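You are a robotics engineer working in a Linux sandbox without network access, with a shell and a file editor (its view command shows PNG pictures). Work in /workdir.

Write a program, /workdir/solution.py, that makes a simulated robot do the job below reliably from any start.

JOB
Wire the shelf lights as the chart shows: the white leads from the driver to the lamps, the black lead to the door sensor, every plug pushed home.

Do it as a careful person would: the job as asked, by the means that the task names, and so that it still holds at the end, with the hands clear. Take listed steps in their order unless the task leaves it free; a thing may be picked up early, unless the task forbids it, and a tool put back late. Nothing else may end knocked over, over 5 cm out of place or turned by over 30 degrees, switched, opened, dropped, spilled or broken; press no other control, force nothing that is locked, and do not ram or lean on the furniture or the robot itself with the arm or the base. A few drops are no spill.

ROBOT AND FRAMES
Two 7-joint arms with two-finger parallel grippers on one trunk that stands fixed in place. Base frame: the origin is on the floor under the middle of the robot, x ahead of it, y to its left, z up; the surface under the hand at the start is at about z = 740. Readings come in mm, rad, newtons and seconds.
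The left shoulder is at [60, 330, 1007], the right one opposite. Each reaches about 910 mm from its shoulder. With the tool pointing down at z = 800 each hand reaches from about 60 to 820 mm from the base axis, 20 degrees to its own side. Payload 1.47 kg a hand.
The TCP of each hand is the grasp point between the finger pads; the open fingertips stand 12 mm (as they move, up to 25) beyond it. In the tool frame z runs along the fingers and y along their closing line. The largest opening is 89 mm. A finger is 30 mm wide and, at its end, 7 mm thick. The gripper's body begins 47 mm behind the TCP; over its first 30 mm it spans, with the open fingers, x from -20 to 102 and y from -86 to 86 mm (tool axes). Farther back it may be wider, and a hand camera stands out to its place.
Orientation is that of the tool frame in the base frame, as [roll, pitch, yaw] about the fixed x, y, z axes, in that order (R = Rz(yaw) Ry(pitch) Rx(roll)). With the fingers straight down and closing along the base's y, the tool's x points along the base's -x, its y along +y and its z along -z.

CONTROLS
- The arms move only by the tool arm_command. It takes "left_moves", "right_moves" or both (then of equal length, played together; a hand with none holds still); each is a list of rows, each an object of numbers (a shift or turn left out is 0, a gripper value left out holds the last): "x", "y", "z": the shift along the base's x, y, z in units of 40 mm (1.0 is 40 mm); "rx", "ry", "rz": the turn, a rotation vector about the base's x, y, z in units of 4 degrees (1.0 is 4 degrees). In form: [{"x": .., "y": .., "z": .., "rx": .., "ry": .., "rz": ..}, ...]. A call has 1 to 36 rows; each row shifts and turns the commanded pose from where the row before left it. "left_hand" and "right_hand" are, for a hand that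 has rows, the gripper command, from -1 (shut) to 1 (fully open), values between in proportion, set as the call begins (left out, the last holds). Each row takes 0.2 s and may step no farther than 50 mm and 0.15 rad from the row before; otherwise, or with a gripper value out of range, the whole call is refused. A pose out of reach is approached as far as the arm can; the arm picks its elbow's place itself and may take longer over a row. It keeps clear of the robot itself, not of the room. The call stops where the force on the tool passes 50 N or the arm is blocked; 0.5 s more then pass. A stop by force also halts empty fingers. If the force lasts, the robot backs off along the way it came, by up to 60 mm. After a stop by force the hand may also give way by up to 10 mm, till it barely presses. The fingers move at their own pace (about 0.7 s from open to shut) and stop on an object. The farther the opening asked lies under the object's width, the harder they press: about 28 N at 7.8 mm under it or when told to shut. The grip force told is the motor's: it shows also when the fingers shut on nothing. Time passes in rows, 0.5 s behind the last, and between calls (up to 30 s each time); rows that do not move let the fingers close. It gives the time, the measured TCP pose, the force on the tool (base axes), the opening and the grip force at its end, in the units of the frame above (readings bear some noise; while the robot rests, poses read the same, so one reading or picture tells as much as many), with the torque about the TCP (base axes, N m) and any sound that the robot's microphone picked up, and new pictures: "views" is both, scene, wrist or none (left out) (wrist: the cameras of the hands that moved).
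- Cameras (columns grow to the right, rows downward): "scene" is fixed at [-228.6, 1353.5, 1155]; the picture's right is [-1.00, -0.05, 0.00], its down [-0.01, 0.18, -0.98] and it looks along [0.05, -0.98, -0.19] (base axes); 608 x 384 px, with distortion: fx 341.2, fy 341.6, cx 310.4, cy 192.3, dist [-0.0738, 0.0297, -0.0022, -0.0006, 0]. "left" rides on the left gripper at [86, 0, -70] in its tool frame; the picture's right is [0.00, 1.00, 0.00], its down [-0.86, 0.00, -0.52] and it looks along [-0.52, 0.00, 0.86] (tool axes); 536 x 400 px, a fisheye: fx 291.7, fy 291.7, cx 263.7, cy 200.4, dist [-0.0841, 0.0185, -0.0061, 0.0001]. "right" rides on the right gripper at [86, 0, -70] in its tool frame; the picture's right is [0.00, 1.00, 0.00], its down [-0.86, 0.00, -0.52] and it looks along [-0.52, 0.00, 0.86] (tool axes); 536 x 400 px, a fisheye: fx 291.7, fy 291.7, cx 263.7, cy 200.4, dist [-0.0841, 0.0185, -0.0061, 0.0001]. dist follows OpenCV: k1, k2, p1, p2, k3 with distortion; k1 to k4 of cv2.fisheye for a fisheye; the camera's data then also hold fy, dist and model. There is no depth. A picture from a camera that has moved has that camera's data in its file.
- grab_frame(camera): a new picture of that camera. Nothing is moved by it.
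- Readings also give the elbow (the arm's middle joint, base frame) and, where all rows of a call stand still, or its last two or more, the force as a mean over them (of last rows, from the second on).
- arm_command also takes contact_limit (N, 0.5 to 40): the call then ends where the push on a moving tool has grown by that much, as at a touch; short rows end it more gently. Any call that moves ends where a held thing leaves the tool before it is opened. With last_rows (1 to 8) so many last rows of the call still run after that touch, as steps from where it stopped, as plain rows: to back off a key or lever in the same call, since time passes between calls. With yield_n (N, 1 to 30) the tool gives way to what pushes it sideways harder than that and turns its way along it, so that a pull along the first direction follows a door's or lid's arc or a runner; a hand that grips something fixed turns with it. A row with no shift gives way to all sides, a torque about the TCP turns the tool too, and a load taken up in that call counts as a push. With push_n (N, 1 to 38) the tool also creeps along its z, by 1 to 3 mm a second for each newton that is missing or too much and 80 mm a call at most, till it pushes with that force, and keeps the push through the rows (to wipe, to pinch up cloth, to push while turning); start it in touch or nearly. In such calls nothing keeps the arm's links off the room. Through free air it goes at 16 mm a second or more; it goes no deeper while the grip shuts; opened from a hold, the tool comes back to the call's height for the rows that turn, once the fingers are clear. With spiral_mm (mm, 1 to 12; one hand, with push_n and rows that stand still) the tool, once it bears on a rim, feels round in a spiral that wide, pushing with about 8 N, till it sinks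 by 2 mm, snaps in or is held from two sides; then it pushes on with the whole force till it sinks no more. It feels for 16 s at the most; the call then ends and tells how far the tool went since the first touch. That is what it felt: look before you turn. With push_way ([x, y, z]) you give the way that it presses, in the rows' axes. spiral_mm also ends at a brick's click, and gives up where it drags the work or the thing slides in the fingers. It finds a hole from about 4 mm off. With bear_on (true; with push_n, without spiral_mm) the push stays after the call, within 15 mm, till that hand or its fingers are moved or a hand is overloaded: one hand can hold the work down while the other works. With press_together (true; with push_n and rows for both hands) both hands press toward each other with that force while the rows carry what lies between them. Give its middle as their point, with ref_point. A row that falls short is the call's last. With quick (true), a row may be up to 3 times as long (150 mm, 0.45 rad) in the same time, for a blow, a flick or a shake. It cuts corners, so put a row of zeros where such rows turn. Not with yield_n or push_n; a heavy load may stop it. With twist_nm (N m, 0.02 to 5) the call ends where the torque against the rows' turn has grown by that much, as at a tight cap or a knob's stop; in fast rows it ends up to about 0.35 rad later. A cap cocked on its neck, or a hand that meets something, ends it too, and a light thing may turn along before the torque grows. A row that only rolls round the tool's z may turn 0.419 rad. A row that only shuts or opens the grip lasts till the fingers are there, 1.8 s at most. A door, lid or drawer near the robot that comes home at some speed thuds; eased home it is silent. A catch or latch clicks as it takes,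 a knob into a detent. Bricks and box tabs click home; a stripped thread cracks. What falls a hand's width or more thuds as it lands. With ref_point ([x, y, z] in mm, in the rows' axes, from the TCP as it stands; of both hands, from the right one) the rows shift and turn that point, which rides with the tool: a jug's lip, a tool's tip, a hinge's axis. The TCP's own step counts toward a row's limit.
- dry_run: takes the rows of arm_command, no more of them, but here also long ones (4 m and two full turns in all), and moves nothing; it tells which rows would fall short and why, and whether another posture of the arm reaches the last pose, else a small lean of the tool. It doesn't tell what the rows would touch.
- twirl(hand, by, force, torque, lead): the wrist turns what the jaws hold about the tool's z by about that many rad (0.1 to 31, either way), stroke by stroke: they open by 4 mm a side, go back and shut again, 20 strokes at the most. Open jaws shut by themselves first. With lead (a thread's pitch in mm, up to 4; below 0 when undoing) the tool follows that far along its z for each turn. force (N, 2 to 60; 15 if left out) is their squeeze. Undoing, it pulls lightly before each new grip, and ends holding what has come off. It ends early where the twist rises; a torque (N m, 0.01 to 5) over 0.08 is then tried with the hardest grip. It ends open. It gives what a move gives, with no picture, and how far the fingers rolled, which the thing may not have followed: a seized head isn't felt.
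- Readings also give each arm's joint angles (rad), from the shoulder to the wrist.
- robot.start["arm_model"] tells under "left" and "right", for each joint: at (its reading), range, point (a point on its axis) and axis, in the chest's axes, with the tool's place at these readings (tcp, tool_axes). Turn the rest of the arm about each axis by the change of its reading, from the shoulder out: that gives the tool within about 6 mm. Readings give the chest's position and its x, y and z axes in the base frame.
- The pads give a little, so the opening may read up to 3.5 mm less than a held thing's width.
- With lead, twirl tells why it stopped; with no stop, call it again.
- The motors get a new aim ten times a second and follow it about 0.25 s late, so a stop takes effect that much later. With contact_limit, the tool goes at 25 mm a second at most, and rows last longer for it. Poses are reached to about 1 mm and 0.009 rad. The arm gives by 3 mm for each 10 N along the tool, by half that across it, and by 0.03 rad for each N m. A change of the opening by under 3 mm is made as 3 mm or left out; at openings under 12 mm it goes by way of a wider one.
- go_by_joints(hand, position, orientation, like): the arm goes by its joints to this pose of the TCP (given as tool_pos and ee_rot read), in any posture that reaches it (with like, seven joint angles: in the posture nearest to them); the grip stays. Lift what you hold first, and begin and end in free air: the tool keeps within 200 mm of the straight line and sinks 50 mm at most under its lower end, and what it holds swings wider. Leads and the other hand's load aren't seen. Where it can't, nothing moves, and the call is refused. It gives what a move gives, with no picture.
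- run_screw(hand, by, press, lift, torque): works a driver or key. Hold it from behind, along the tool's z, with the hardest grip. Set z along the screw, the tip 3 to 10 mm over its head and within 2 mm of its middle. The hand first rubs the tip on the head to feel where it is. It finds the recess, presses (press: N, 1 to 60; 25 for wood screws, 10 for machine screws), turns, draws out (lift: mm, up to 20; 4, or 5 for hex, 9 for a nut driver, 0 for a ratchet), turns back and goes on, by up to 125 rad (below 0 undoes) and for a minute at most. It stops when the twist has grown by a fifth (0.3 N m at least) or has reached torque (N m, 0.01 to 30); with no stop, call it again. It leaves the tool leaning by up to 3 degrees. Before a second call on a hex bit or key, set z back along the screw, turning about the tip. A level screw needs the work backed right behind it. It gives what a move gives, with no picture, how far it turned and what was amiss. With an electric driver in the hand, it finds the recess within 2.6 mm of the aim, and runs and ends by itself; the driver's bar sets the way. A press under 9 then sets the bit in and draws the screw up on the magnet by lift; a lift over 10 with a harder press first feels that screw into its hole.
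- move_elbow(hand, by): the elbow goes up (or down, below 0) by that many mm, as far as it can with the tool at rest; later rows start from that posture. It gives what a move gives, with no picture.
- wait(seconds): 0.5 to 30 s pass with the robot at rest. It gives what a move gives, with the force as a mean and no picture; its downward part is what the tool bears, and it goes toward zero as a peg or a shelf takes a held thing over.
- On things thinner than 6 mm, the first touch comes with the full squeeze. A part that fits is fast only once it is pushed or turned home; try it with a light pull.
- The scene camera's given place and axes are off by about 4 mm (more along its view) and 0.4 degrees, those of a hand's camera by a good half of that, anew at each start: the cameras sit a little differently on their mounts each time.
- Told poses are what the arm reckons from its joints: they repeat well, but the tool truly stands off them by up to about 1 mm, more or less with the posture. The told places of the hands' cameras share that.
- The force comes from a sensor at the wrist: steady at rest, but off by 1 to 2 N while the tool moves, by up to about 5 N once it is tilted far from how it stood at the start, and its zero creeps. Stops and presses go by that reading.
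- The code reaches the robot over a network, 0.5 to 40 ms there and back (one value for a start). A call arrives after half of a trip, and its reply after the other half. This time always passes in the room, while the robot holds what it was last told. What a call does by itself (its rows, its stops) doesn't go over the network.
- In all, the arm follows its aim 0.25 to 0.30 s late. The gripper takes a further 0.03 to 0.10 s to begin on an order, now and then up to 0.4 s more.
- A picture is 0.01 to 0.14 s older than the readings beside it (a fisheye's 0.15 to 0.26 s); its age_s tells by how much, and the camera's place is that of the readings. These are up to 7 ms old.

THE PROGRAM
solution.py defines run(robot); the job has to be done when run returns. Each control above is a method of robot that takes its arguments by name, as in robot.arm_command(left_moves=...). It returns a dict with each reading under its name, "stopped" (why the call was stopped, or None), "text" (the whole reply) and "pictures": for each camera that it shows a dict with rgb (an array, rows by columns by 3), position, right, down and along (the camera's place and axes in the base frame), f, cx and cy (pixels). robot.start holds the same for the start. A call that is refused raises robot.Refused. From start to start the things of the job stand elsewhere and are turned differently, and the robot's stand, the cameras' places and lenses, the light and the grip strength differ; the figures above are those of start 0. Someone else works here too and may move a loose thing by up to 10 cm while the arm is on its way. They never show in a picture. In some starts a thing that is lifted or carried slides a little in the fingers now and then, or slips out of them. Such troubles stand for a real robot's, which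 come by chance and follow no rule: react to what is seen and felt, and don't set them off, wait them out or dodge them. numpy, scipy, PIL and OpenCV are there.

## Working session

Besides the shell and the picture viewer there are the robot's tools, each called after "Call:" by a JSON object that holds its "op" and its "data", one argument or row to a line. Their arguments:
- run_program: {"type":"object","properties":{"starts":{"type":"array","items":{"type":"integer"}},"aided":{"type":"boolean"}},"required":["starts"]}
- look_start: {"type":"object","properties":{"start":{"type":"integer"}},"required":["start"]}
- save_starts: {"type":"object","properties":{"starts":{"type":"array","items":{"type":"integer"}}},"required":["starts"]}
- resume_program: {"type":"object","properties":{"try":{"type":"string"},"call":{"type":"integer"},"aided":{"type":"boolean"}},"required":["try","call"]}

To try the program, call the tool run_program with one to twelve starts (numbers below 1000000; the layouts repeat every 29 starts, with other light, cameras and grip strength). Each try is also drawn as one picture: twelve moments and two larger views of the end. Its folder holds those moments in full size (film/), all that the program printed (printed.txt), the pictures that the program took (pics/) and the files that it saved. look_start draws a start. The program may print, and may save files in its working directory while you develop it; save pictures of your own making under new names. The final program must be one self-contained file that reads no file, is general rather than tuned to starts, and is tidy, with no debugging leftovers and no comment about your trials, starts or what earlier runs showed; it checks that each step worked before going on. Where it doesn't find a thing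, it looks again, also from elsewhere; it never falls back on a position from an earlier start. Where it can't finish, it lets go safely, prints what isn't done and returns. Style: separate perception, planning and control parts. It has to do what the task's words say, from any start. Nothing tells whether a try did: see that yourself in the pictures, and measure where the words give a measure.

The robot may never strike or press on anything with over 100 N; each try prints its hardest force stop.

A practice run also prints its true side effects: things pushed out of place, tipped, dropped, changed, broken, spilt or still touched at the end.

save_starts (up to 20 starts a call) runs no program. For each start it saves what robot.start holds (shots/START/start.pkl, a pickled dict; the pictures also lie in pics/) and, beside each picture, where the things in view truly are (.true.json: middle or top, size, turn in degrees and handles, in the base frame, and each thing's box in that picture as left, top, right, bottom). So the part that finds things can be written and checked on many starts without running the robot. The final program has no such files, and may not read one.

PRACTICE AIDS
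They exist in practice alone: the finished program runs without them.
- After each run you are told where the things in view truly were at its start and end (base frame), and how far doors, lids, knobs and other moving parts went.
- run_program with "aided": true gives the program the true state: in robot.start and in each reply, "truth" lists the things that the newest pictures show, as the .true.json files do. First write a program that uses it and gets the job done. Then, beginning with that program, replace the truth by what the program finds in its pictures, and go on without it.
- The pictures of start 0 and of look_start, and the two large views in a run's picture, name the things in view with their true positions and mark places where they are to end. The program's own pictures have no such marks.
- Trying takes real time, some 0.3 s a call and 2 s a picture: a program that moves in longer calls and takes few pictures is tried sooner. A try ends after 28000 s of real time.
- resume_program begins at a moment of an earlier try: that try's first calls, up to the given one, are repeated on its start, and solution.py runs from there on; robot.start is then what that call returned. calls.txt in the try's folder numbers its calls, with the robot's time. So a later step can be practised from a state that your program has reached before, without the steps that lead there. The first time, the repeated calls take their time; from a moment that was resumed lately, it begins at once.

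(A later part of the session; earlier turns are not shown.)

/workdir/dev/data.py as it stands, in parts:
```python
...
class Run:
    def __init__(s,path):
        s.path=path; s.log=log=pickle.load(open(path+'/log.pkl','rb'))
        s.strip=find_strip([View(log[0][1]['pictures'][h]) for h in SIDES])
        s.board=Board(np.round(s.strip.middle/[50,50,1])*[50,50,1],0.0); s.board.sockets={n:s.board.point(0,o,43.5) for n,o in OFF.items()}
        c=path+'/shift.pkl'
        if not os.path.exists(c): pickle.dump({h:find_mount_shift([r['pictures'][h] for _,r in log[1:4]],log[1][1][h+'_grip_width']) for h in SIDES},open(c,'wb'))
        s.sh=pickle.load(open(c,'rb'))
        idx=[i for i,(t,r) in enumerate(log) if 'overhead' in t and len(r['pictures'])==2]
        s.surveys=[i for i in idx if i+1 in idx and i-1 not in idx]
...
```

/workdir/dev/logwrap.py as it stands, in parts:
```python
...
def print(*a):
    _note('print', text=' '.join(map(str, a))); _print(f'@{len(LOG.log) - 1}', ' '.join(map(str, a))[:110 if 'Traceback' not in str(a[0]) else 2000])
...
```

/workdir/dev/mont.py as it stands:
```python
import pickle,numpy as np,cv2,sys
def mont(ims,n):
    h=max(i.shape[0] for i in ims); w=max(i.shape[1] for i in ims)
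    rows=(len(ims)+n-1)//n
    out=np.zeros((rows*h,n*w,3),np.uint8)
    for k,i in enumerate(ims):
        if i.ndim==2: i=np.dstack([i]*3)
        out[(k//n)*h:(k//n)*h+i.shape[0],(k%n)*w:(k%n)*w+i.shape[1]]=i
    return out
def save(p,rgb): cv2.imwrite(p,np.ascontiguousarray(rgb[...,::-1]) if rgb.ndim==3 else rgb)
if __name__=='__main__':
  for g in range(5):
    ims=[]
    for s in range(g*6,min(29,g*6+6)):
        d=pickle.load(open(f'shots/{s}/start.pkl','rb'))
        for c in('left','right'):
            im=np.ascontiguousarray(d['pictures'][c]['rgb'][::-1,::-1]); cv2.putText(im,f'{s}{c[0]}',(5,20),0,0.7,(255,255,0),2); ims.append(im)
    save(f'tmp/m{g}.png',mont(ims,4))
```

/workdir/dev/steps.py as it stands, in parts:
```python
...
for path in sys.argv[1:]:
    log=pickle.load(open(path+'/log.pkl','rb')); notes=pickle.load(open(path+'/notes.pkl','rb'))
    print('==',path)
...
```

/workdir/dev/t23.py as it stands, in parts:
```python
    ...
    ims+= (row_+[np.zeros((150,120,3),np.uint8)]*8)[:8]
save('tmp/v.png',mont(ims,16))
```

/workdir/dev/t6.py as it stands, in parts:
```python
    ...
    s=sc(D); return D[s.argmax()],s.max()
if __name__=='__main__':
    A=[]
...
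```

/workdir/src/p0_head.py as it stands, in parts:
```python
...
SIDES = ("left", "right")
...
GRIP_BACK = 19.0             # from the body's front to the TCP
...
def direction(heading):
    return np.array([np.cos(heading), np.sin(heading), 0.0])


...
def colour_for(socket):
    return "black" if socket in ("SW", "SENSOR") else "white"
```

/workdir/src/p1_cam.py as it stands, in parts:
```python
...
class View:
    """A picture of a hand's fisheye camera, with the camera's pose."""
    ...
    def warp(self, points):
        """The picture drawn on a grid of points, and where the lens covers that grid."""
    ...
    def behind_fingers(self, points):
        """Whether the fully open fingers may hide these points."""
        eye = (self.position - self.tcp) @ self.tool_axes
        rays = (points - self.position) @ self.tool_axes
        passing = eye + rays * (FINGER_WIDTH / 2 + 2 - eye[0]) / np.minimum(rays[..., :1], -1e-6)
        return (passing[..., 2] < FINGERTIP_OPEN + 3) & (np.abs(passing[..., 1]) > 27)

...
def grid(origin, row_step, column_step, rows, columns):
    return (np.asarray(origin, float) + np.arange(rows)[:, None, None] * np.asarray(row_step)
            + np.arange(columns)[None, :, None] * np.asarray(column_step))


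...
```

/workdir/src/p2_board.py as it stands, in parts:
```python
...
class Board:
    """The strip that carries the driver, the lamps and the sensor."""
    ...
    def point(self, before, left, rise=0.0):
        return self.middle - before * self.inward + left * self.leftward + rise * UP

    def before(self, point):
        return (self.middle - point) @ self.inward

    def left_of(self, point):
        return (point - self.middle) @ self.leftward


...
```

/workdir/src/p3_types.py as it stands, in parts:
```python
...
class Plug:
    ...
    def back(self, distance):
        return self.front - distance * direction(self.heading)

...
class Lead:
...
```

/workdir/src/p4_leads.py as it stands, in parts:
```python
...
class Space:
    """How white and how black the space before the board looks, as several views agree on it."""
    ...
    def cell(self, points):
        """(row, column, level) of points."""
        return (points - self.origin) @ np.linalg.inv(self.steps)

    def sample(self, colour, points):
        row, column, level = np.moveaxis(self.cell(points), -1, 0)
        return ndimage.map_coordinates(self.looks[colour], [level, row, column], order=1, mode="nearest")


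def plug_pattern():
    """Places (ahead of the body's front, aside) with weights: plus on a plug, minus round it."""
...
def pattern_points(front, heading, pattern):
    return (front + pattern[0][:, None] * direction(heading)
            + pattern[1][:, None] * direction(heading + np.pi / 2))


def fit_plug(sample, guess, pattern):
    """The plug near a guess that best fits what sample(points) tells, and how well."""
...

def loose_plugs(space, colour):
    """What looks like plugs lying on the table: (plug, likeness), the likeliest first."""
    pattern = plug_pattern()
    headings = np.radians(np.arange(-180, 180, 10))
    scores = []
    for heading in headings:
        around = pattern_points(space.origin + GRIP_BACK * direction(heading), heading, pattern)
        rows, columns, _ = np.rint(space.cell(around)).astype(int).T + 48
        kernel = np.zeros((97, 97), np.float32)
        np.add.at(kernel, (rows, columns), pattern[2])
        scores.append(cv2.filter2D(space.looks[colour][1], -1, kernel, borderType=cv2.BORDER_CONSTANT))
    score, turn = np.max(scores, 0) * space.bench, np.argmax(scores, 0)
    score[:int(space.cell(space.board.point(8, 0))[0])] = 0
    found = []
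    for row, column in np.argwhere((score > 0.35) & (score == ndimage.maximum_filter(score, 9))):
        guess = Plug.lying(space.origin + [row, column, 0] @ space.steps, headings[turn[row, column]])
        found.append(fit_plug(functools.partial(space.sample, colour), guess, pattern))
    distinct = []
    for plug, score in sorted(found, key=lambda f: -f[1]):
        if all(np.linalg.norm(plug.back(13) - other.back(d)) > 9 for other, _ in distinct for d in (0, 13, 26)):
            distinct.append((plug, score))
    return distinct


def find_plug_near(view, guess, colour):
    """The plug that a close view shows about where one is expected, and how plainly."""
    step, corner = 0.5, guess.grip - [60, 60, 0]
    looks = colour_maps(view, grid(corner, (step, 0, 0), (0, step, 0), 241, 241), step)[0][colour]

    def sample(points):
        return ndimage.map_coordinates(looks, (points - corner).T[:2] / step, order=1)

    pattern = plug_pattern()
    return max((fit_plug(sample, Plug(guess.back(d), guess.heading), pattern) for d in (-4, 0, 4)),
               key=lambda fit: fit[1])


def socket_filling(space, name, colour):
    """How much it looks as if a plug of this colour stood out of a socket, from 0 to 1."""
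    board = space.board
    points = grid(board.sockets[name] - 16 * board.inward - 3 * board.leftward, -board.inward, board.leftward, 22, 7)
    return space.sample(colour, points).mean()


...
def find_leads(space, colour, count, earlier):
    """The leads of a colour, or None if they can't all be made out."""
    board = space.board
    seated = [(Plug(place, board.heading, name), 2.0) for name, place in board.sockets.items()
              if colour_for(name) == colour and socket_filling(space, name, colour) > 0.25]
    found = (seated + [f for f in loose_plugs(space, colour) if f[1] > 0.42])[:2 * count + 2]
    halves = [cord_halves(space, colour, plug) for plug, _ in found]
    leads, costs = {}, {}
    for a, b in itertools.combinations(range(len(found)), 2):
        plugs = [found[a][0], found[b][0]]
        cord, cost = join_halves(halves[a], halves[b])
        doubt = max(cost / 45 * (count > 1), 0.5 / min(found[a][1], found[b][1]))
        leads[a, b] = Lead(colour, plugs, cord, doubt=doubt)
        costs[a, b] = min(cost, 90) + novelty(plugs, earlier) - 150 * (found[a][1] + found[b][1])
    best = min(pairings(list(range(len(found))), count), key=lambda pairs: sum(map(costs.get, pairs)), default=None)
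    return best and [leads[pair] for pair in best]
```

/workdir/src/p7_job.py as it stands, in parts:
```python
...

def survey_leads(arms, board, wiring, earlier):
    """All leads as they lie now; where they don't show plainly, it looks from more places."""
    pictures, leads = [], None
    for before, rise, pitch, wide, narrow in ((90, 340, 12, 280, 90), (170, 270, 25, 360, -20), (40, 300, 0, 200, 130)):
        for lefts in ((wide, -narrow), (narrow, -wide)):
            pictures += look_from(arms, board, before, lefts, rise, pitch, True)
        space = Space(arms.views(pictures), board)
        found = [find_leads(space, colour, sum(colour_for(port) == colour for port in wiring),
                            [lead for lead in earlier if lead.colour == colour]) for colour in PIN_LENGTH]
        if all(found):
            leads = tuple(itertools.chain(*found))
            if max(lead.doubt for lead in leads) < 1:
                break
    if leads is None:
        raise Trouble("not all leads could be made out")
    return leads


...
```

```bash
cd /workdir && cat > dev/top.py <<'EOF'
exec(open('/workdir/dev/data.py').read())
class Run2:
    def __init__(s,path):
        s.log=pickle.load(open(path+'/log.pkl','rb')); s.notes=pickle.load(open(path+'/notes.pkl','rb'))
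        k=[k for _,t,k in s.notes if t=='board'][0]; s.board=Board(k['middle'],k['heading'],k['sockets']); s.sh=k['shift']; s.wiring=k['wiring']
        s.surveys=[i for i,t,k in s.notes if t=='leads']
    def view(s,i,h): return View(s.log[i][1]['pictures'][h],s.sh[h])
    def views(s,i):
        j=i
        while 'survey_leads' in s.log[j-1][0]: j-=1
        return [s.view(n,h) for n in range(j,i+1) for h in SIDES if h in s.log[n][1]['pictures']]
    def note(s,i,kind): return next((k for j,t,k in s.notes if j==i and t==kind),None)
    def leads(s,i): return tuple(Lead(l['colour'],[Plug(**p) for p in l['plugs']],l['cord'],doubt=l['doubt']) for l in s.note(i,'leads')['leads'])
def mosaic(views,b,step=2.0,z=8,mid=0,half=500):
    pts=grid(b.point(-30,mid+half,z),-step*b.inward,-step*b.leftward,int(380/step),int(2*half/step))
    best=np.full(pts.shape[:2],-1e9); out=np.zeros(pts.shape,np.float32)
    for v in views:
        rgb,ins=v.warp(pts); w=-np.linalg.norm(pts-v.position,axis=-1)-1000*(~ins)-300*v.behind_fingers(pts)
        m=w>best; out[m]=rgb[m]*(120/max(rgb[ins].mean() if ins.any() else 1,1)); best[m]=w[m]
    return np.ascontiguousarray(out.clip(0,255).astype(np.uint8))
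def overlay(im,b,leads,step,mid=0,half=500,st=None):
    P=lambda p:(int((mid+half-b.left_of(p))/step),int((b.before(p)+30)/step))
    for l,col in zip(leads,((255,0,0),(0,160,255),(255,0,255),(0,255,0))):
        for q in l.cord[::2]: cv2.circle(im,P(q),1,col,-1)
        for p in l.plugs: cv2.line(im,P(p.front),P(p.back(26)),col,2)
    if st: cv2.arrowedLine(im,P(st['hold'][0]),P(st['hold'][0]+st['target']['front']-st['plug']['front']),(255,255,0),1)
if __name__=='__main__':
    ims=[]; step=float(sys.argv[2])
    for a in sys.argv[3:]:
        p,_,ks=a.partition(':'); R=Run2('runs/'+p)
        for i in ([int(x) for x in ks.split(',')] if ks else R.surveys):
            im=mosaic(R.views(i)[:4],R.board,step); overlay(im,R.board,R.leads(i),step,st=R.note(i,'step'))
            cv2.putText(im,f'{p[9:]} @{i}',(3,im.shape[0]-5),0,0.5,(255,255,0),1); ims.append(im)
    save('tmp/v.png',mont(ims,int(sys.argv[1])))
EOF
python3 dev/top.py 2 1.2 013_start51:9,122,140,151 013_start40:49,72,86,95
```

```text
(no output)
```

View /workdir/tmp/v.png

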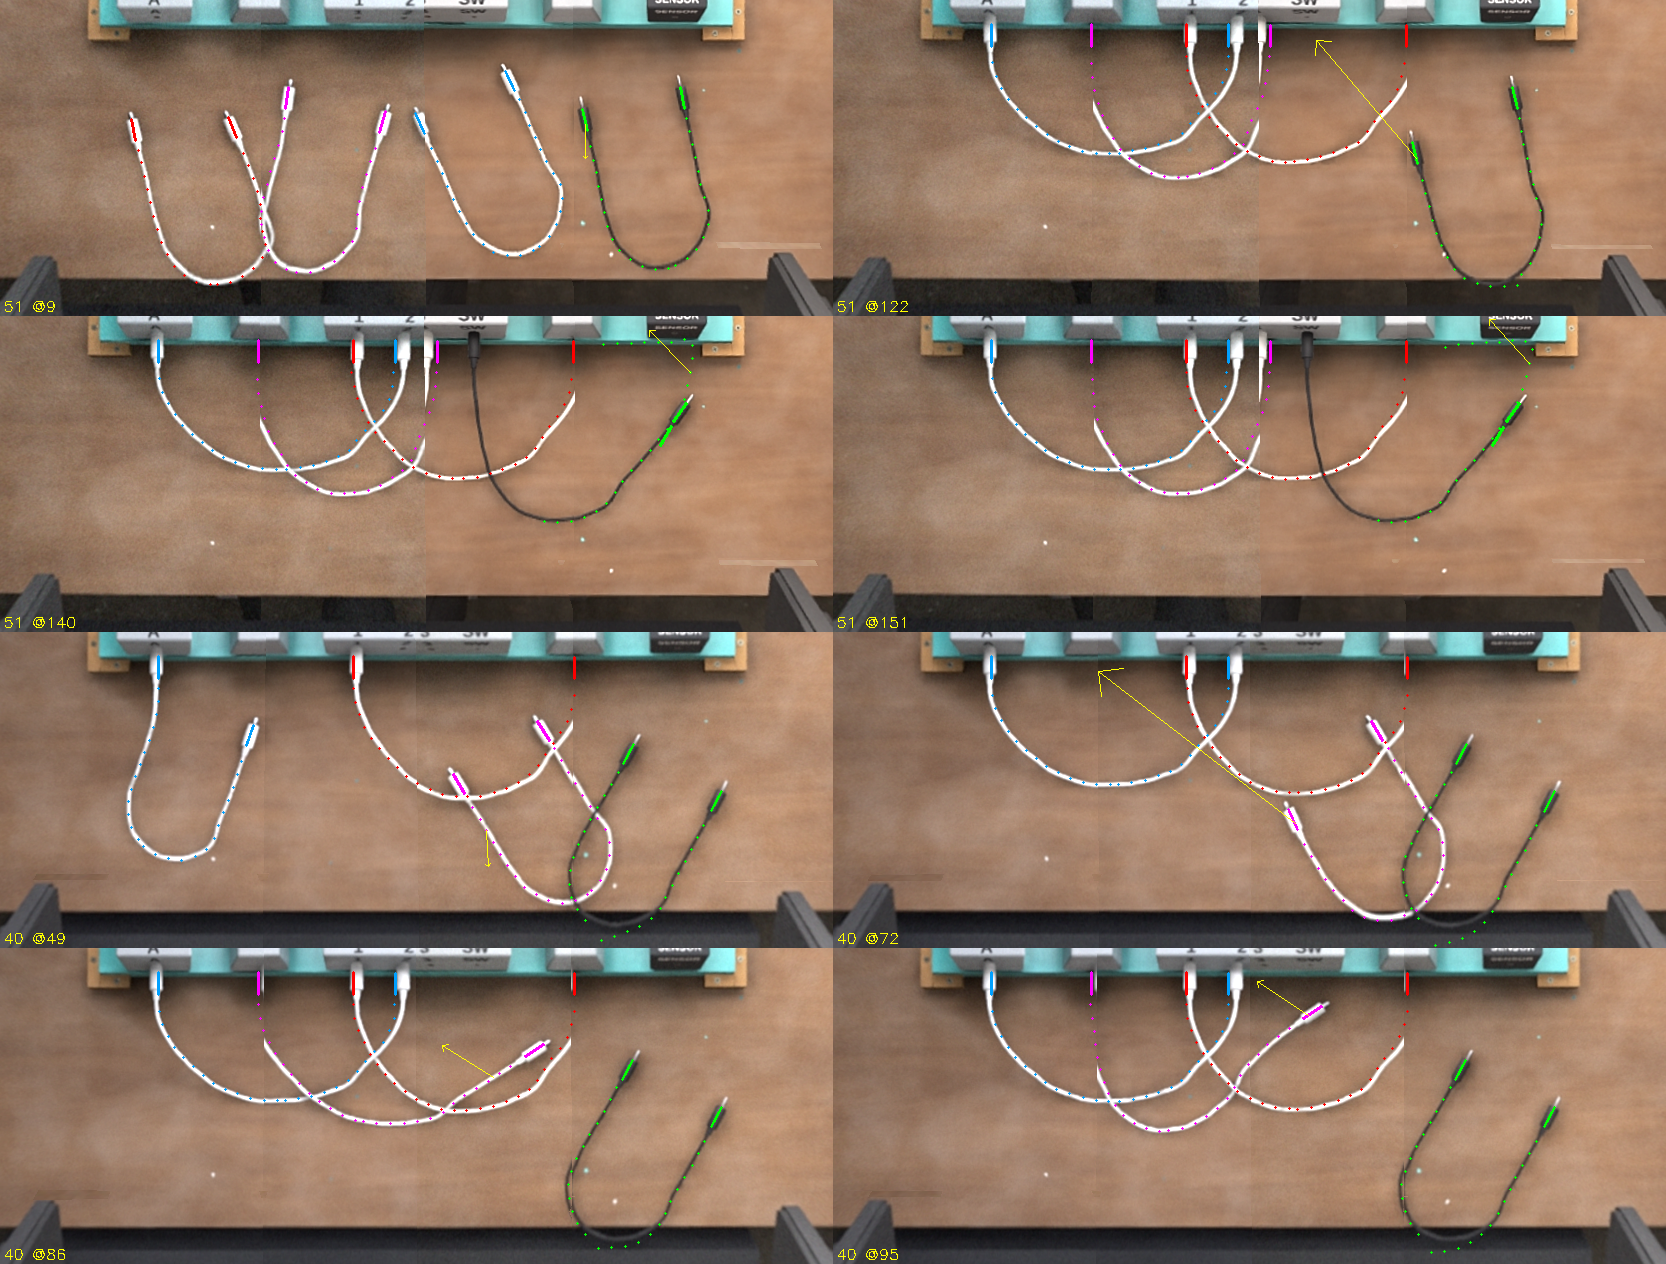

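```bash
cd /workdir && cat > dev/t27.py <<'EOF'
__name__='x'; exec(open('/workdir/dev/top.py').read())
for path in sys.argv[1:]:
    R=Run2(path); b=R.board; out=[]
    for i in R.surveys[-5:]:
        snapped=set(); 
        for j,t,k in R.notes:
            if t=='leads' and j<=i: snapped|=set(k['home'])
        if i>=140 and '51' in path: snapped.add('SW')
        sp=Space(R.views(i)[:4],b)
        for n in b.sockets:
            c=colour_for(n)
            prof=[sp.sample(c,grid(b.sockets[n]-d*b.inward-2*b.leftward,-b.inward,b.leftward,4,5)).mean() for d in range(4,56,4)]
            out.append((path,i,n,c,n in snapped,socket_filling(sp,n,c),prof))
    pickle.dump(out,open('tmp/fill_%s.pkl'%path[5:],'wb'))
EOF
export OMP_NUM_THREADS=1; ls -d runs/013_* runs/012_* | xargs -P2 -n7 python3 dev/t27.py; python3 - <<'EOF'
import pickle,glob,numpy as np
np.set_printoptions(linewidth=200,precision=2,suppress=True)
D=sum((pickle.load(open(f,'rb')) for f in glob.glob('/workdir/tmp/fill_*.pkl')),[])
for key in ('white','SW','SENSOR'):
    for full in (True,False):
        d=[x for x in D if key in (x[2],x[3]) and x[4]==full]; f=np.array([x[5] for x in d]); P=np.array([x[6] for x in d])
        print(key,full,len(d),np.sort(f)[:4] if full else np.sort(f)[-4:],'\n  med',np.median(P,0),'\n  ext',P.min(0) if full else P.max(0))
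EOF
```

```text
white True 382 [0.48 0.51 0.52 0.52] 
  med [0.55 0.72 0.82 0.9  0.96 0.84 0.84 0.8  0.64 0.58 0.58 0.57 0.5 ] 
  ext [0.17 0.4  0.56 0.62 0.73 0.67 0.35 0.28 0.21 0.17 0.19 0.15 0.06]
white False 38 [0. 0. 0. 0.] 
  med [0.01 0.02 0.   0.   0.   0.   0.   0.   0.   0.   0.   0.   0.  ] 
  ext [0.07 0.08 0.03 0.   0.   0.   0.   0.   0.03 0.07 0.08 0.19 0.3 ]
SW True 30 [0.23 0.24 0.26 0.28] 
  med [0.   0.06 0.17 0.21 0.33 0.5  0.55 0.58 0.5  0.42 0.42 0.42 0.42] 
  ext [0.   0.   0.   0.03 0.09 0.17 0.24 0.19 0.16 0.15 0.16 0.19 0.19]
SW False 40 [0.01 0.01 0.01 0.02] 
  med [0.   0.   0.28 0.01 0.   0.   0.   0.   0.   0.   0.   0.   0.  ] 
  ext [0.01 0.15 0.53 0.09 0.   0.   0.   0.02 0.02 0.03 0.05 0.06 0.07]
SENSOR True 16 [0.32 0.35 0.38 0.39] 
  med [0.   0.   0.02 0.08 0.23 0.58 0.68 0.75 0.63 0.5  0.45 0.39 0.28] 
  ext [0.   0.   0.   0.01 0.1  0.47 0.4  0.39 0.3  0.16 0.16 0.11 0.06]
SENSOR False 54 [0.01 0.01 0.01 0.01] 
  med [0.   0.11 0.14 0.   0.   0.   0.   0.   0.   0.   0.   0.   0.  ] 
  ext [0.29 0.91 0.72 0.07 0.   0.   0.   0.03 0.01 0.01 0.01 0.04 0.09]
```

```bash
cd /workdir && cat > dev/aim.py <<'EOF'
import pickle,glob,numpy as np,sys
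np.set_printoptions(linewidth=200,precision=2,suppress=True)
rows=[]
for p in sys.argv[1:]:
    log=pickle.load(open(p+'/log.pkl','rb')); notes=pickle.load(open(p+'/notes.pkl','rb'))
    m=[k for _,t,k in notes if t=='board'][0]['middle']; tm=np.round(m/50)*50
    for i,(t,r) in enumerate(log):
        if 'feel<plug_in' in t:
            h=t.split()[0]; j=i+1
            while ' push<' in log[j][0]: j+=1
            st=[k for n,tt,k in notes if tt=='step' and n<i][-1]
            aim=np.array(log[i-1][1][h+'_tool_pos']); touch=np.array(r[h+'_tool_pos']); end=np.array(log[j-1][1][h+'_tool_pos'])
            so=st['target']['front']; ty=np.round((so[1]-tm[1])/5)*5+tm[1]
            rows.append((st['target']['socket'] in('SW','SENSOR'),so[1]-ty,touch[1]-ty,touch[2]-802.7,*(end-touch)[1:],log[j-1][1]['clock']-r['clock'],np.degrees(log[j-1][1][h+'_ee_rot'][1]),tm[0]-end[0],j-1-i))
A=np.array(rows,float)
print('black socket_err touch_y touch_z dy dz time pitch depth n')
for b in (0,1): print(A[A[:,0]==b].mean(0),'\n',A[A[:,0]==b].std(0))
print(A[A[:,6]>7])
EOF
python3 dev/aim.py runs/013_* runs/012_*
```

```text
black socket_err touch_y touch_z dy dz time pitch depth n
[ 0.    0.18  0.06 -0.29  0.18  0.72  6.85  2.47 19.21  2.07] 
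 [0.   0.8  0.48 0.68 0.63 0.52 4.54 0.95 1.04 0.3 ]
[ 1.   -0.34 -0.14 -0.34  0.5  -0.05  2.99  1.08 19.19  2.04] 
 [0.   0.93 0.9  0.43 0.64 0.56 0.93 0.7  1.1  0.19]
[[ 0.    0.05 -0.2   0.    1.1   0.5  10.2   2.52 19.6   2.  ]
 [ 0.   -0.26 -0.2  -0.7   0.9   0.8  10.    2.81 20.3   2.  ]
 [ 0.    0.17  0.2  -0.4   0.1   2.1   9.1   3.32 18.8   2.  ]
 [ 0.    0.72  0.4   0.   -1.5   0.3  18.9   1.89 18.2   2.  ]
 [ 0.    0.38  0.4  -0.8   1.2   0.8  19.1   1.09 18.7   3.  ]
 [ 0.    0.9   0.2   0.    0.6   0.7  20.3   6.36 17.9   4.  ]
 [ 0.   -0.25 -0.4  -0.2  -0.2   0.2  19.    1.66 19.6   3.  ]
 [ 0.    0.16 -0.2  -0.9   0.3   1.4   9.1   2.29 19.7   2.  ]
 [ 0.    0.17 -0.3  -0.3   1.3   0.6   9.2   1.66 18.8   2.  ]
 [ 0.   -0.37 -0.3  -0.8  -0.2   1.5  11.7   3.21 18.2   2.  ]
 [ 0.    0.82  0.5  -0.9   1.4   1.3   9.6   2.69 19.4   2.  ]
 [ 0.   -0.04  0.1  -0.2   1.8   1.2  16.5   2.81 21.6   2.  ]
 [ 0.   -0.12  0.3  -0.7   0.    0.9  12.3   2.52 17.    2.  ]
 [ 0.   -0.89 -0.2  -0.6  -0.9   1.5  18.7   1.72 20.9   2.  ]
 [ 0.   -0.03  0.2  -0.4   0.8   1.2   9.4   2.86 19.3   2.  ]
 [ 0.    0.38  1.5  -0.2   0.4   2.   18.5   1.89 20.7   2.  ]
 [ 0.    0.55 -0.2  -0.3   1.7   0.8  10.6   2.29 21.4   2.  ]
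 [ 0.   -0.63 -0.9   1.1   1.    0.3  10.3   4.3  20.3   3.  ]
 [ 0.    0.43  0.3  -0.8  -0.3   1.7   9.8   3.38 18.8   2.  ]
 [ 0.    0.42  0.2   0.    1.3   0.8   9.3   2.64 18.9   2.  ]
 [ 0.   -0.13 -0.1  -0.3   0.9   0.9  10.1   2.69 16.    2.  ]
 [ 0.   -0.15  0.8   1.6  -0.2   1.2  10.    2.41 18.7   2.  ]
 [ 0.    0.2  -0.2  -0.2   0.5   0.9   8.9   2.41 19.7   2.  ]
 [ 0.   -1.29 -0.9  -0.5   0.2   0.1  19.1   0.92 18.7   3.  ]
 [ 0.   -0.11 -0.3  -0.2   0.4   1.5   9.4   2.29 20.1   2.  ]]
```

```bash
cd /workdir && python3 - <<'EOF'
s=open('src/p4_leads.py').read()
old=s[s.index("def loose_plugs"):s.index("def find_plug_near")]
new='''def loose_plugs(space, colour):
    """What looks like plugs lying on the table or on cords: (plug, likeness), the likeliest first."""
    pattern = plug_pattern()
    headings, levels = np.radians(np.arange(-180, 180, 10)), (1, 4, 7)
    looks = [cv2.resize(space.looks[colour][level], None, fx=0.5, fy=0.5, interpolation=cv2.INTER_AREA)
             for level in levels]
    scores = []
    for heading in headings:
        around = pattern_points(space.origin + GRIP_BACK * direction(heading), heading, pattern)
        rows, columns, _ = np.rint(space.cell(around) / 2).astype(int).T + 24
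        kernel = np.zeros((49, 49), np.float32)
        np.add.at(kernel, (rows, columns), pattern[2])
        scores.append([cv2.filter2D(look, -1, kernel, borderType=cv2.BORDER_CONSTANT) for look in looks])
    score, turn = np.max(scores, 0) * space.bench[::2, ::2], np.argmax(scores, 0)
    score[:, :int(space.cell(space.board.point(8, 0))[0] / 2)] = 0
    found = []
    for k, row, column in np.argwhere((score > 0.33) & (score == ndimage.maximum_filter(score, (1, 5, 5)))):
        heading = headings[turn[k, row, column]]
        grip = space.origin + [2 * row + 0.5, 2 * column + 0.5, levels[k]] @ space.steps
        if k == 0 or space.board.before(grip) > 45:
            plug, likeness = fit_plug(functools.partial(space.sample, colour),
                                      Plug(grip + GRIP_BACK * direction(heading), heading), pattern)
            found.append((plug, likeness - 0.12 * (k > 0)))
    distinct = []
    for plug, likeness in sorted(found, key=lambda f: -f[1]):
        if all(np.linalg.norm((plug.back(13) - other.back(d))[:2]) > 10 for other, _ in distinct for d in range(0, 45, 11)):
            distinct.append((plug, likeness))
    return distinct


'''
s=s.replace(old,new)
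s=s.replace("board.sockets[name] - 16 * board.inward - 3 * board.leftward, -board.inward, board.leftward, 22, 7)","board.sockets[name] - 21 * board.inward - 2 * board.leftward, -board.inward, board.leftward, 20, 5)")
old=s[s.index("    seated = [(Plug(place"):s.index("    halves = ")]
new='''    seated = [(Plug(place, board.heading, name), min(2.0, 5 * socket_filling(space, name, colour)))
              for name, place in board.sockets.items() if colour_for(name) == colour]
    found = sorted((f for f in seated + loose_plugs(space, colour) if f[1] > 0.42), key=lambda f: -f[1])[:2 * count + 2]
'''
s=s.replace(old,new)
open('src/p4_leads.py','w').write(s)
EOF
cat > dev/t28.py <<'EOF'
__name__='x'; exec(open('/workdir/dev/top.py').read())
for path in sys.argv[1:]:
    R=Run2(path); b=R.board; o=[]; prev=(); T=0
    for i in R.surveys:
        sp=Space(R.views(i)[:4],b); old=R.leads(i); s=''
        for c,n in (('white',3),('black',1)):
            t=time.time(); lp=loose_plugs(sp,c); T+=time.time()-t
            P=[p for l in old if l.colour==c for p in l.plugs if not p.socket]
            true=[f for f in lp if any(np.linalg.norm(f[0].grip-p.grip)<6 for p in P)]; false=[f for f in lp if not any(f is g for g in true)]
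            if len(true)!=len(P): s+=f'[{c[0]} miss]'
            if true and min(f[1] for f in true)<.7: s+=f'[{c[0]} t{min(f[1] for f in true):.2f}]'
            if false and false[0][1]>.5: s+=f'[{c[0]} f{false[0][1]:.2f} z{false[0][0].front[2]:.0f}]'
        o.append(s or '.')
    print(path[9:],*o,round(T/len(o),1),flush=True)
EOF
export OMP_NUM_THREADS=1; ls -d runs/013_* runs/012_* | xargs -P2 -n7 python3 dev/t28.py
```

```text
start12 . . [b f0.50 z746] [w f0.52 z746] . . . . . . 2.1
start40 [w f0.54 z746][b f0.51 z746] [w f0.54 z746][b f0.51 z746] [w f0.53 z746][b f0.52 z746] [w f0.52 z746][b f0.52 z746] [w f0.54 z746][b f0.51 z746] [w f0.53 z746][b f0.52 z746] [w f0.52 z746][b f0.51 z746] [w f0.51 z746][b f0.54 z746] [w f0.51 z746][b f0.51 z746] [b f0.51 z746] . [w f0.51 z746][b f0.54 z746] 2.7
start9 [b f0.52 z746] [b f0.53 z746] [b f0.50 z746] [b f0.53 z746] [w f0.54 z746][b f0.51 z746] [b f0.52 z746] [b f0.54 z746] [b f0.51 z746] [b f0.52 z746] [w f0.51 z746] 2.5
start42 . [b f0.51 z746] [b f0.50 z746] [w f0.51 z746][b f0.50 z746] . . [w f0.59 z746] [w f0.54 z746] [w f0.55 z746] [w f0.51 z746][b f0.51 z746] 2.4
start30 [w f0.54 z746][b f0.51 z746] [w f0.53 z746] [w f0.51 z746] [w f0.53 z746] [w f0.52 z746] [w f0.65 z746] . . . [b f0.54 z746] 2.8
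start48 [w f0.51 z746] [w f0.55 z746] [w f0.54 z746] [w f0.60 z746] [w f0.60 z746] . [w f0.57 z746] [w f0.51 z746] [w f0.52 z746] [w f0.52 z746][b f0.52 z746] 2.5
start33 [w f0.50 z746] [w f0.50 z746] [b f0.51 z746] [b f0.53 z746] [b f0.51 z746] [b f0.52 z746] [w f0.57 z746][b f0.53 z746] [b f0.52 z746] . . 2.5
start50 [b f0.54 z746] [b f0.51 z746] [b f0.54 z746] . [b f0.50 z746] [b f0.52 z746] . . . 2.6
start36 [w f0.53 z746][b f0.56 z746] [w f0.54 z746][b f0.52 z746] [b f0.53 z746] [w f0.53 z746][b f0.54 z746] [b f0.51 z746] [w f0.52 z746][b f0.50 z746] . [b f0.52 z746] [b f0.52 z746] 2.6
start51 [w miss][w t0.53][w f0.53 z746] [w miss][w t0.59][w f0.56 z758][b f0.55 z746] [w miss][w t0.51][w f0.63 z758][b f0.53 z746] [w miss][w t0.60][w f0.61 z758][b f0.53 z746] [w t0.60][w f0.51 z746][b f0.53 z746] [w t0.62][w f0.52 z746][b f0.52 z746] [w t0.61][b f0.51 z746] [w t0.56][b f0.53 z746] . [b miss] [b miss] . . . 2.6
start37 [w f0.52 z746][b f0.58 z746] [w f0.55 z746][b f0.58 z746] [w f0.52 z746] [w f0.51 z746][b f0.51 z746] [w f0.53 z746] [w f0.54 z746] [w f0.52 z746][b f0.50 z746] . [w f0.55 z746] [w f0.55 z746][b f0.51 z746] 2.5
start52 [w f0.51 z746][b f0.63 z746] [w f0.51 z746][b f0.66 z746] [w f0.51 z746][b f0.60 z746] [w f0.50 z746][b f0.65 z746] [w f0.51 z746][b f0.62 z746] [w f0.59 z746] [w f0.58 z746] . . [w f0.51 z746][b f0.53 z746] 2.8
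start39 [w f0.54 z746] [w f0.62 z746] [w f0.53 z746] [w f0.50 z746] . . . . . [w f0.50 z746][b f0.51 z746] 2.5
start56 . [b f0.52 z746] [w f0.54 z746][b f0.52 z746] [b f0.52 z746] [b f0.51 z746] [w f0.50 z746][b f0.52 z746] [b f0.52 z746] [b f0.52 z746] [b f0.52 z746] [b f0.51 z746] 2.6
```

```bash
cd /workdir && ls && cat build.sh && wc -l src/* && cat src/p0_head* src/p1_cam*
```

```text
build.sh
dev
pics
runs
shots
solution.py
src
start0
tmp
#!/bin/sh
cd /workdir; if [ "$1" = final ]; then cat src/p[0-9]*.py > solution.py; else cat src/p[0-9]*.py dev/logwrap.py > solution.py; fi; python3 -c "import ast;ast.parse(open('solution.py').read())"; python3 -m pyflakes solution.py 2>/dev/null
   95 src/p0_head.py
   81 src/p1_cam.py
  197 src/p2_board.py
   57 src/p3_types.py
  230 src/p4_leads.py
  221 src/p5_plan.py
  109 src/p6_arms.py
  263 src/p7_job.py
 1253 total
"""Wire the shelf lights as the chart shows.

Perception   cameras, the mounting strip and its sockets, the chart, the leads.
Planning     which plug goes where next, with which hand, and where fingers fit.
Control      arm moves, picking a plug up, pushing it home, checking it.

Lengths are in mm and positions in the base frame; a heading is an angle about
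the vertical (rad), and a plug's heading is the way its pin points.
"""
import contextlib
import functools
import itertools
from dataclasses import dataclass, field

import cv2
import numpy as np
from scipy import ndimage
from scipy.optimize import minimize
from scipy.spatial.transform import Rotation
from scipy.special import expit

SIDES = ("left", "right")
UP = np.array([0.0, 0.0, 1.0])

# The robot.
TABLE_Z = 740.0
SHOULDER = {"left": np.array([60.0, 330.0]), "right": np.array([60.0, -330.0])}
REACH = 690.0                # level distance from the shoulder, fingers down
FULL_OPENING = 89.0
FINGER_WIDTH = 30.0
FINGER_THICKNESS = 8.2       # with its pad
FINGERTIP_OPEN = 12.0        # beyond the TCP
KNUCKLE_SPAN = 40.0          # to each side, level with the tops of the units
WIDEST_TURN = 2.2            # of a hand, from straight ahead
CAMERA_PLACE = np.array([86.0, 0.0, -70.0])
CAMERA_AXES = np.array([[0.0, 1.0, 0.0], [-0.8563, 0.0, -0.5165], [-0.5165, 0.0, 0.8563]])

# The parts.
PLUG_RADIUS = 6.5
BODY_LENGTH = 26.0
RELIEF_LENGTH = 12.0
PIN_LENGTH = {"white": 10.0, "black": 14.0}
CORD_RADIUS = 2.0
CORD_LENGTH = 412.0
FREE_SPAN = 300.0            # with its plugs farther apart, a lead pulls
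DROOP_LENGTH = 80.0          # over which a cord sinks from a socket to the table
SOCKET_RISE = 43.5           # over the table
HOLE_SAG = 2.1               # seen from above, a hole looks this much lower
LABEL_RISE = 17.7            # middle of a label over its socket
PORTS = ("1", "2", "3", "SW")
LOADS = ("A", "B", "C", "SENSOR")

# How a cord is followed in the pictures.
TRACE_STEPS = 25             # from a plug to the cord's middle
TRACE_WIDTH = 700            # ways kept at each step

# How a plug is taken.
GRIP_BACK = 19.0             # from the body's front to the TCP
GRIP_RISE = 19.2             # from the plug's axis up to the TCP
PICK_OPENING = 22.0
HOVER_RISE = 68.5            # of the TCP over a plug, for a close look
CARRY_Z = 828.0
TRAVEL_Z = 900.0
SEATING_PUSH = 22.0          # N

# Costs in planning; carrying a plug for 300 mm costs 1.
BLOCKED = 6.0
DETOUR = 1.2
MOST_STEPS = 30


class Trouble(Exception):
    """A step did not work out."""


class NoHold(Trouble):
    """The fingers could not get hold of a thing."""


def direction(heading):
    return np.array([np.cos(heading), np.sin(heading), 0.0])


def wrap(angle):
    return (angle + np.pi) % (2 * np.pi) - np.pi


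def at_z(point, z):
    return np.array([point[0], point[1], z])


def colour_for(socket):
    return "black" if socket in ("SW", "SENSOR") else "white"


# =============================================================================
# Perception: cameras
# =============================================================================

class View:
    """A picture of a hand's fisheye camera, with the camera's pose."""

    def __init__(self, picture, mount_shift=(0.0, 0.0, 0.0)):
        self.rgb = picture["rgb"]
        u, _, vt = np.linalg.svd(np.array([picture[k] for k in ("right", "down", "along")]))
        self.axes = u @ vt
        self.tool_axes = self.axes.T @ CAMERA_AXES
        self.position = picture["position"] + self.tool_axes @ mount_shift
        self.tcp = picture["position"] - self.tool_axes @ CAMERA_PLACE
        self.focal = np.array([picture["f"], picture.get("fy", picture["f"])])
        self.centre = np.array([picture["cx"], picture["cy"]])
        self.lens = np.append(np.asarray(picture["dist"])[3::-1], 1.0)

    def project(self, points):
        q = (np.asarray(points) - self.position) @ self.axes.T
        radius = np.hypot(q[..., 0], q[..., 1]) + 1e-9
        angle = np.arctan2(radius, q[..., 2])
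        scale = angle * np.polyval(self.lens, angle ** 2) / radius
        return q[..., :2] * scale[..., None] * self.focal + self.centre

    def sample(self, image, points):
        """Values of a one-channel image where the points show."""
        uv = self.project(points)
        return ndimage.map_coordinates(image, [uv[..., 1], uv[..., 0]], order=1, mode="nearest")

    def warp(self, points):
        """The picture drawn on a grid of points, and where the lens covers that grid."""
        uv = self.project(points).astype(np.float32)
        rows, columns = self.rgb.shape[:2]
        inside = ((uv > 1).all(-1) & (uv < [columns - 2, rows - 2]).all(-1)
                  & (np.linalg.norm((uv - self.centre) / self.focal, axis=-1) < 0.93))
        drawn = cv2.remap(self.rgb, uv[..., 0], uv[..., 1], cv2.INTER_CUBIC,
                          borderMode=cv2.BORDER_REPLICATE)
        return drawn.astype(np.float32), inside

    def behind_fingers(self, points):
        """Whether the fully open fingers may hide these points."""
        eye = (self.position - self.tcp) @ self.tool_axes
        rays = (points - self.position) @ self.tool_axes
        passing = eye + rays * (FINGER_WIDTH / 2 + 2 - eye[0]) / np.minimum(rays[..., :1], -1e-6)
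        return (passing[..., 2] < FINGERTIP_OPEN + 3) & (np.abs(passing[..., 1]) > 27)

    def at_height(self, point, z):
        """Where the line of sight through a point passes a height."""
        ray = point - self.position
        return self.position + ray * (z - self.position[2]) / ray[2]


def grid(origin, row_step, column_step, rows, columns):
    return (np.asarray(origin, float) + np.arange(rows)[:, None, None] * np.asarray(row_step)
            + np.arange(columns)[None, :, None] * np.asarray(column_step))


def blur(image, sigma):
    return cv2.GaussianBlur(image, (0, 0), sigma)


def find_mount_shift(pictures, opening):
    """How far a camera sits from its told place (tool axes), from its open fingers' outline."""
    grey = blur(np.max([p["rgb"].mean(2) for p in pictures], 0), 0.7)
    view = View(pictures[0])
    flank = opening / 2 + FINGER_THICKNESS
    outline = [(flank - y, FINGERTIP_OPEN, 0.0, 0.5) for y in np.linspace(1.5, 5, 8)]
    outline += [(flank, FINGERTIP_OPEN - z, 0.4, 0.0) for z in np.linspace(2, 11, 12)]
    edge = np.array([(FINGER_WIDTH / 2, s * y, z) for y, z, _, _ in outline for s in (-1, 1)])
    outward = np.array([(0.0, s * y, z) for _, _, y, z in outline for s in (-1, 1)])
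    shift = np.zeros(3)
    for span, step in ((10.0, 0.5), (1.0, 0.1)):
        steps = np.arange(-span, span + step / 2, step)
        shifts = shift + np.stack(np.meshgrid(steps, steps, steps), -1).reshape(-1, 3)
        inner, outer = (view.sample(grey, view.tcp + (points - shifts[:, None]) @ view.tool_axes.T)
                        for points in (edge - outward, edge + outward))
        shift = shifts[((outer - inner) / np.sqrt(inner + outer + 30)).mean(1).argmax()]
    return shift
```

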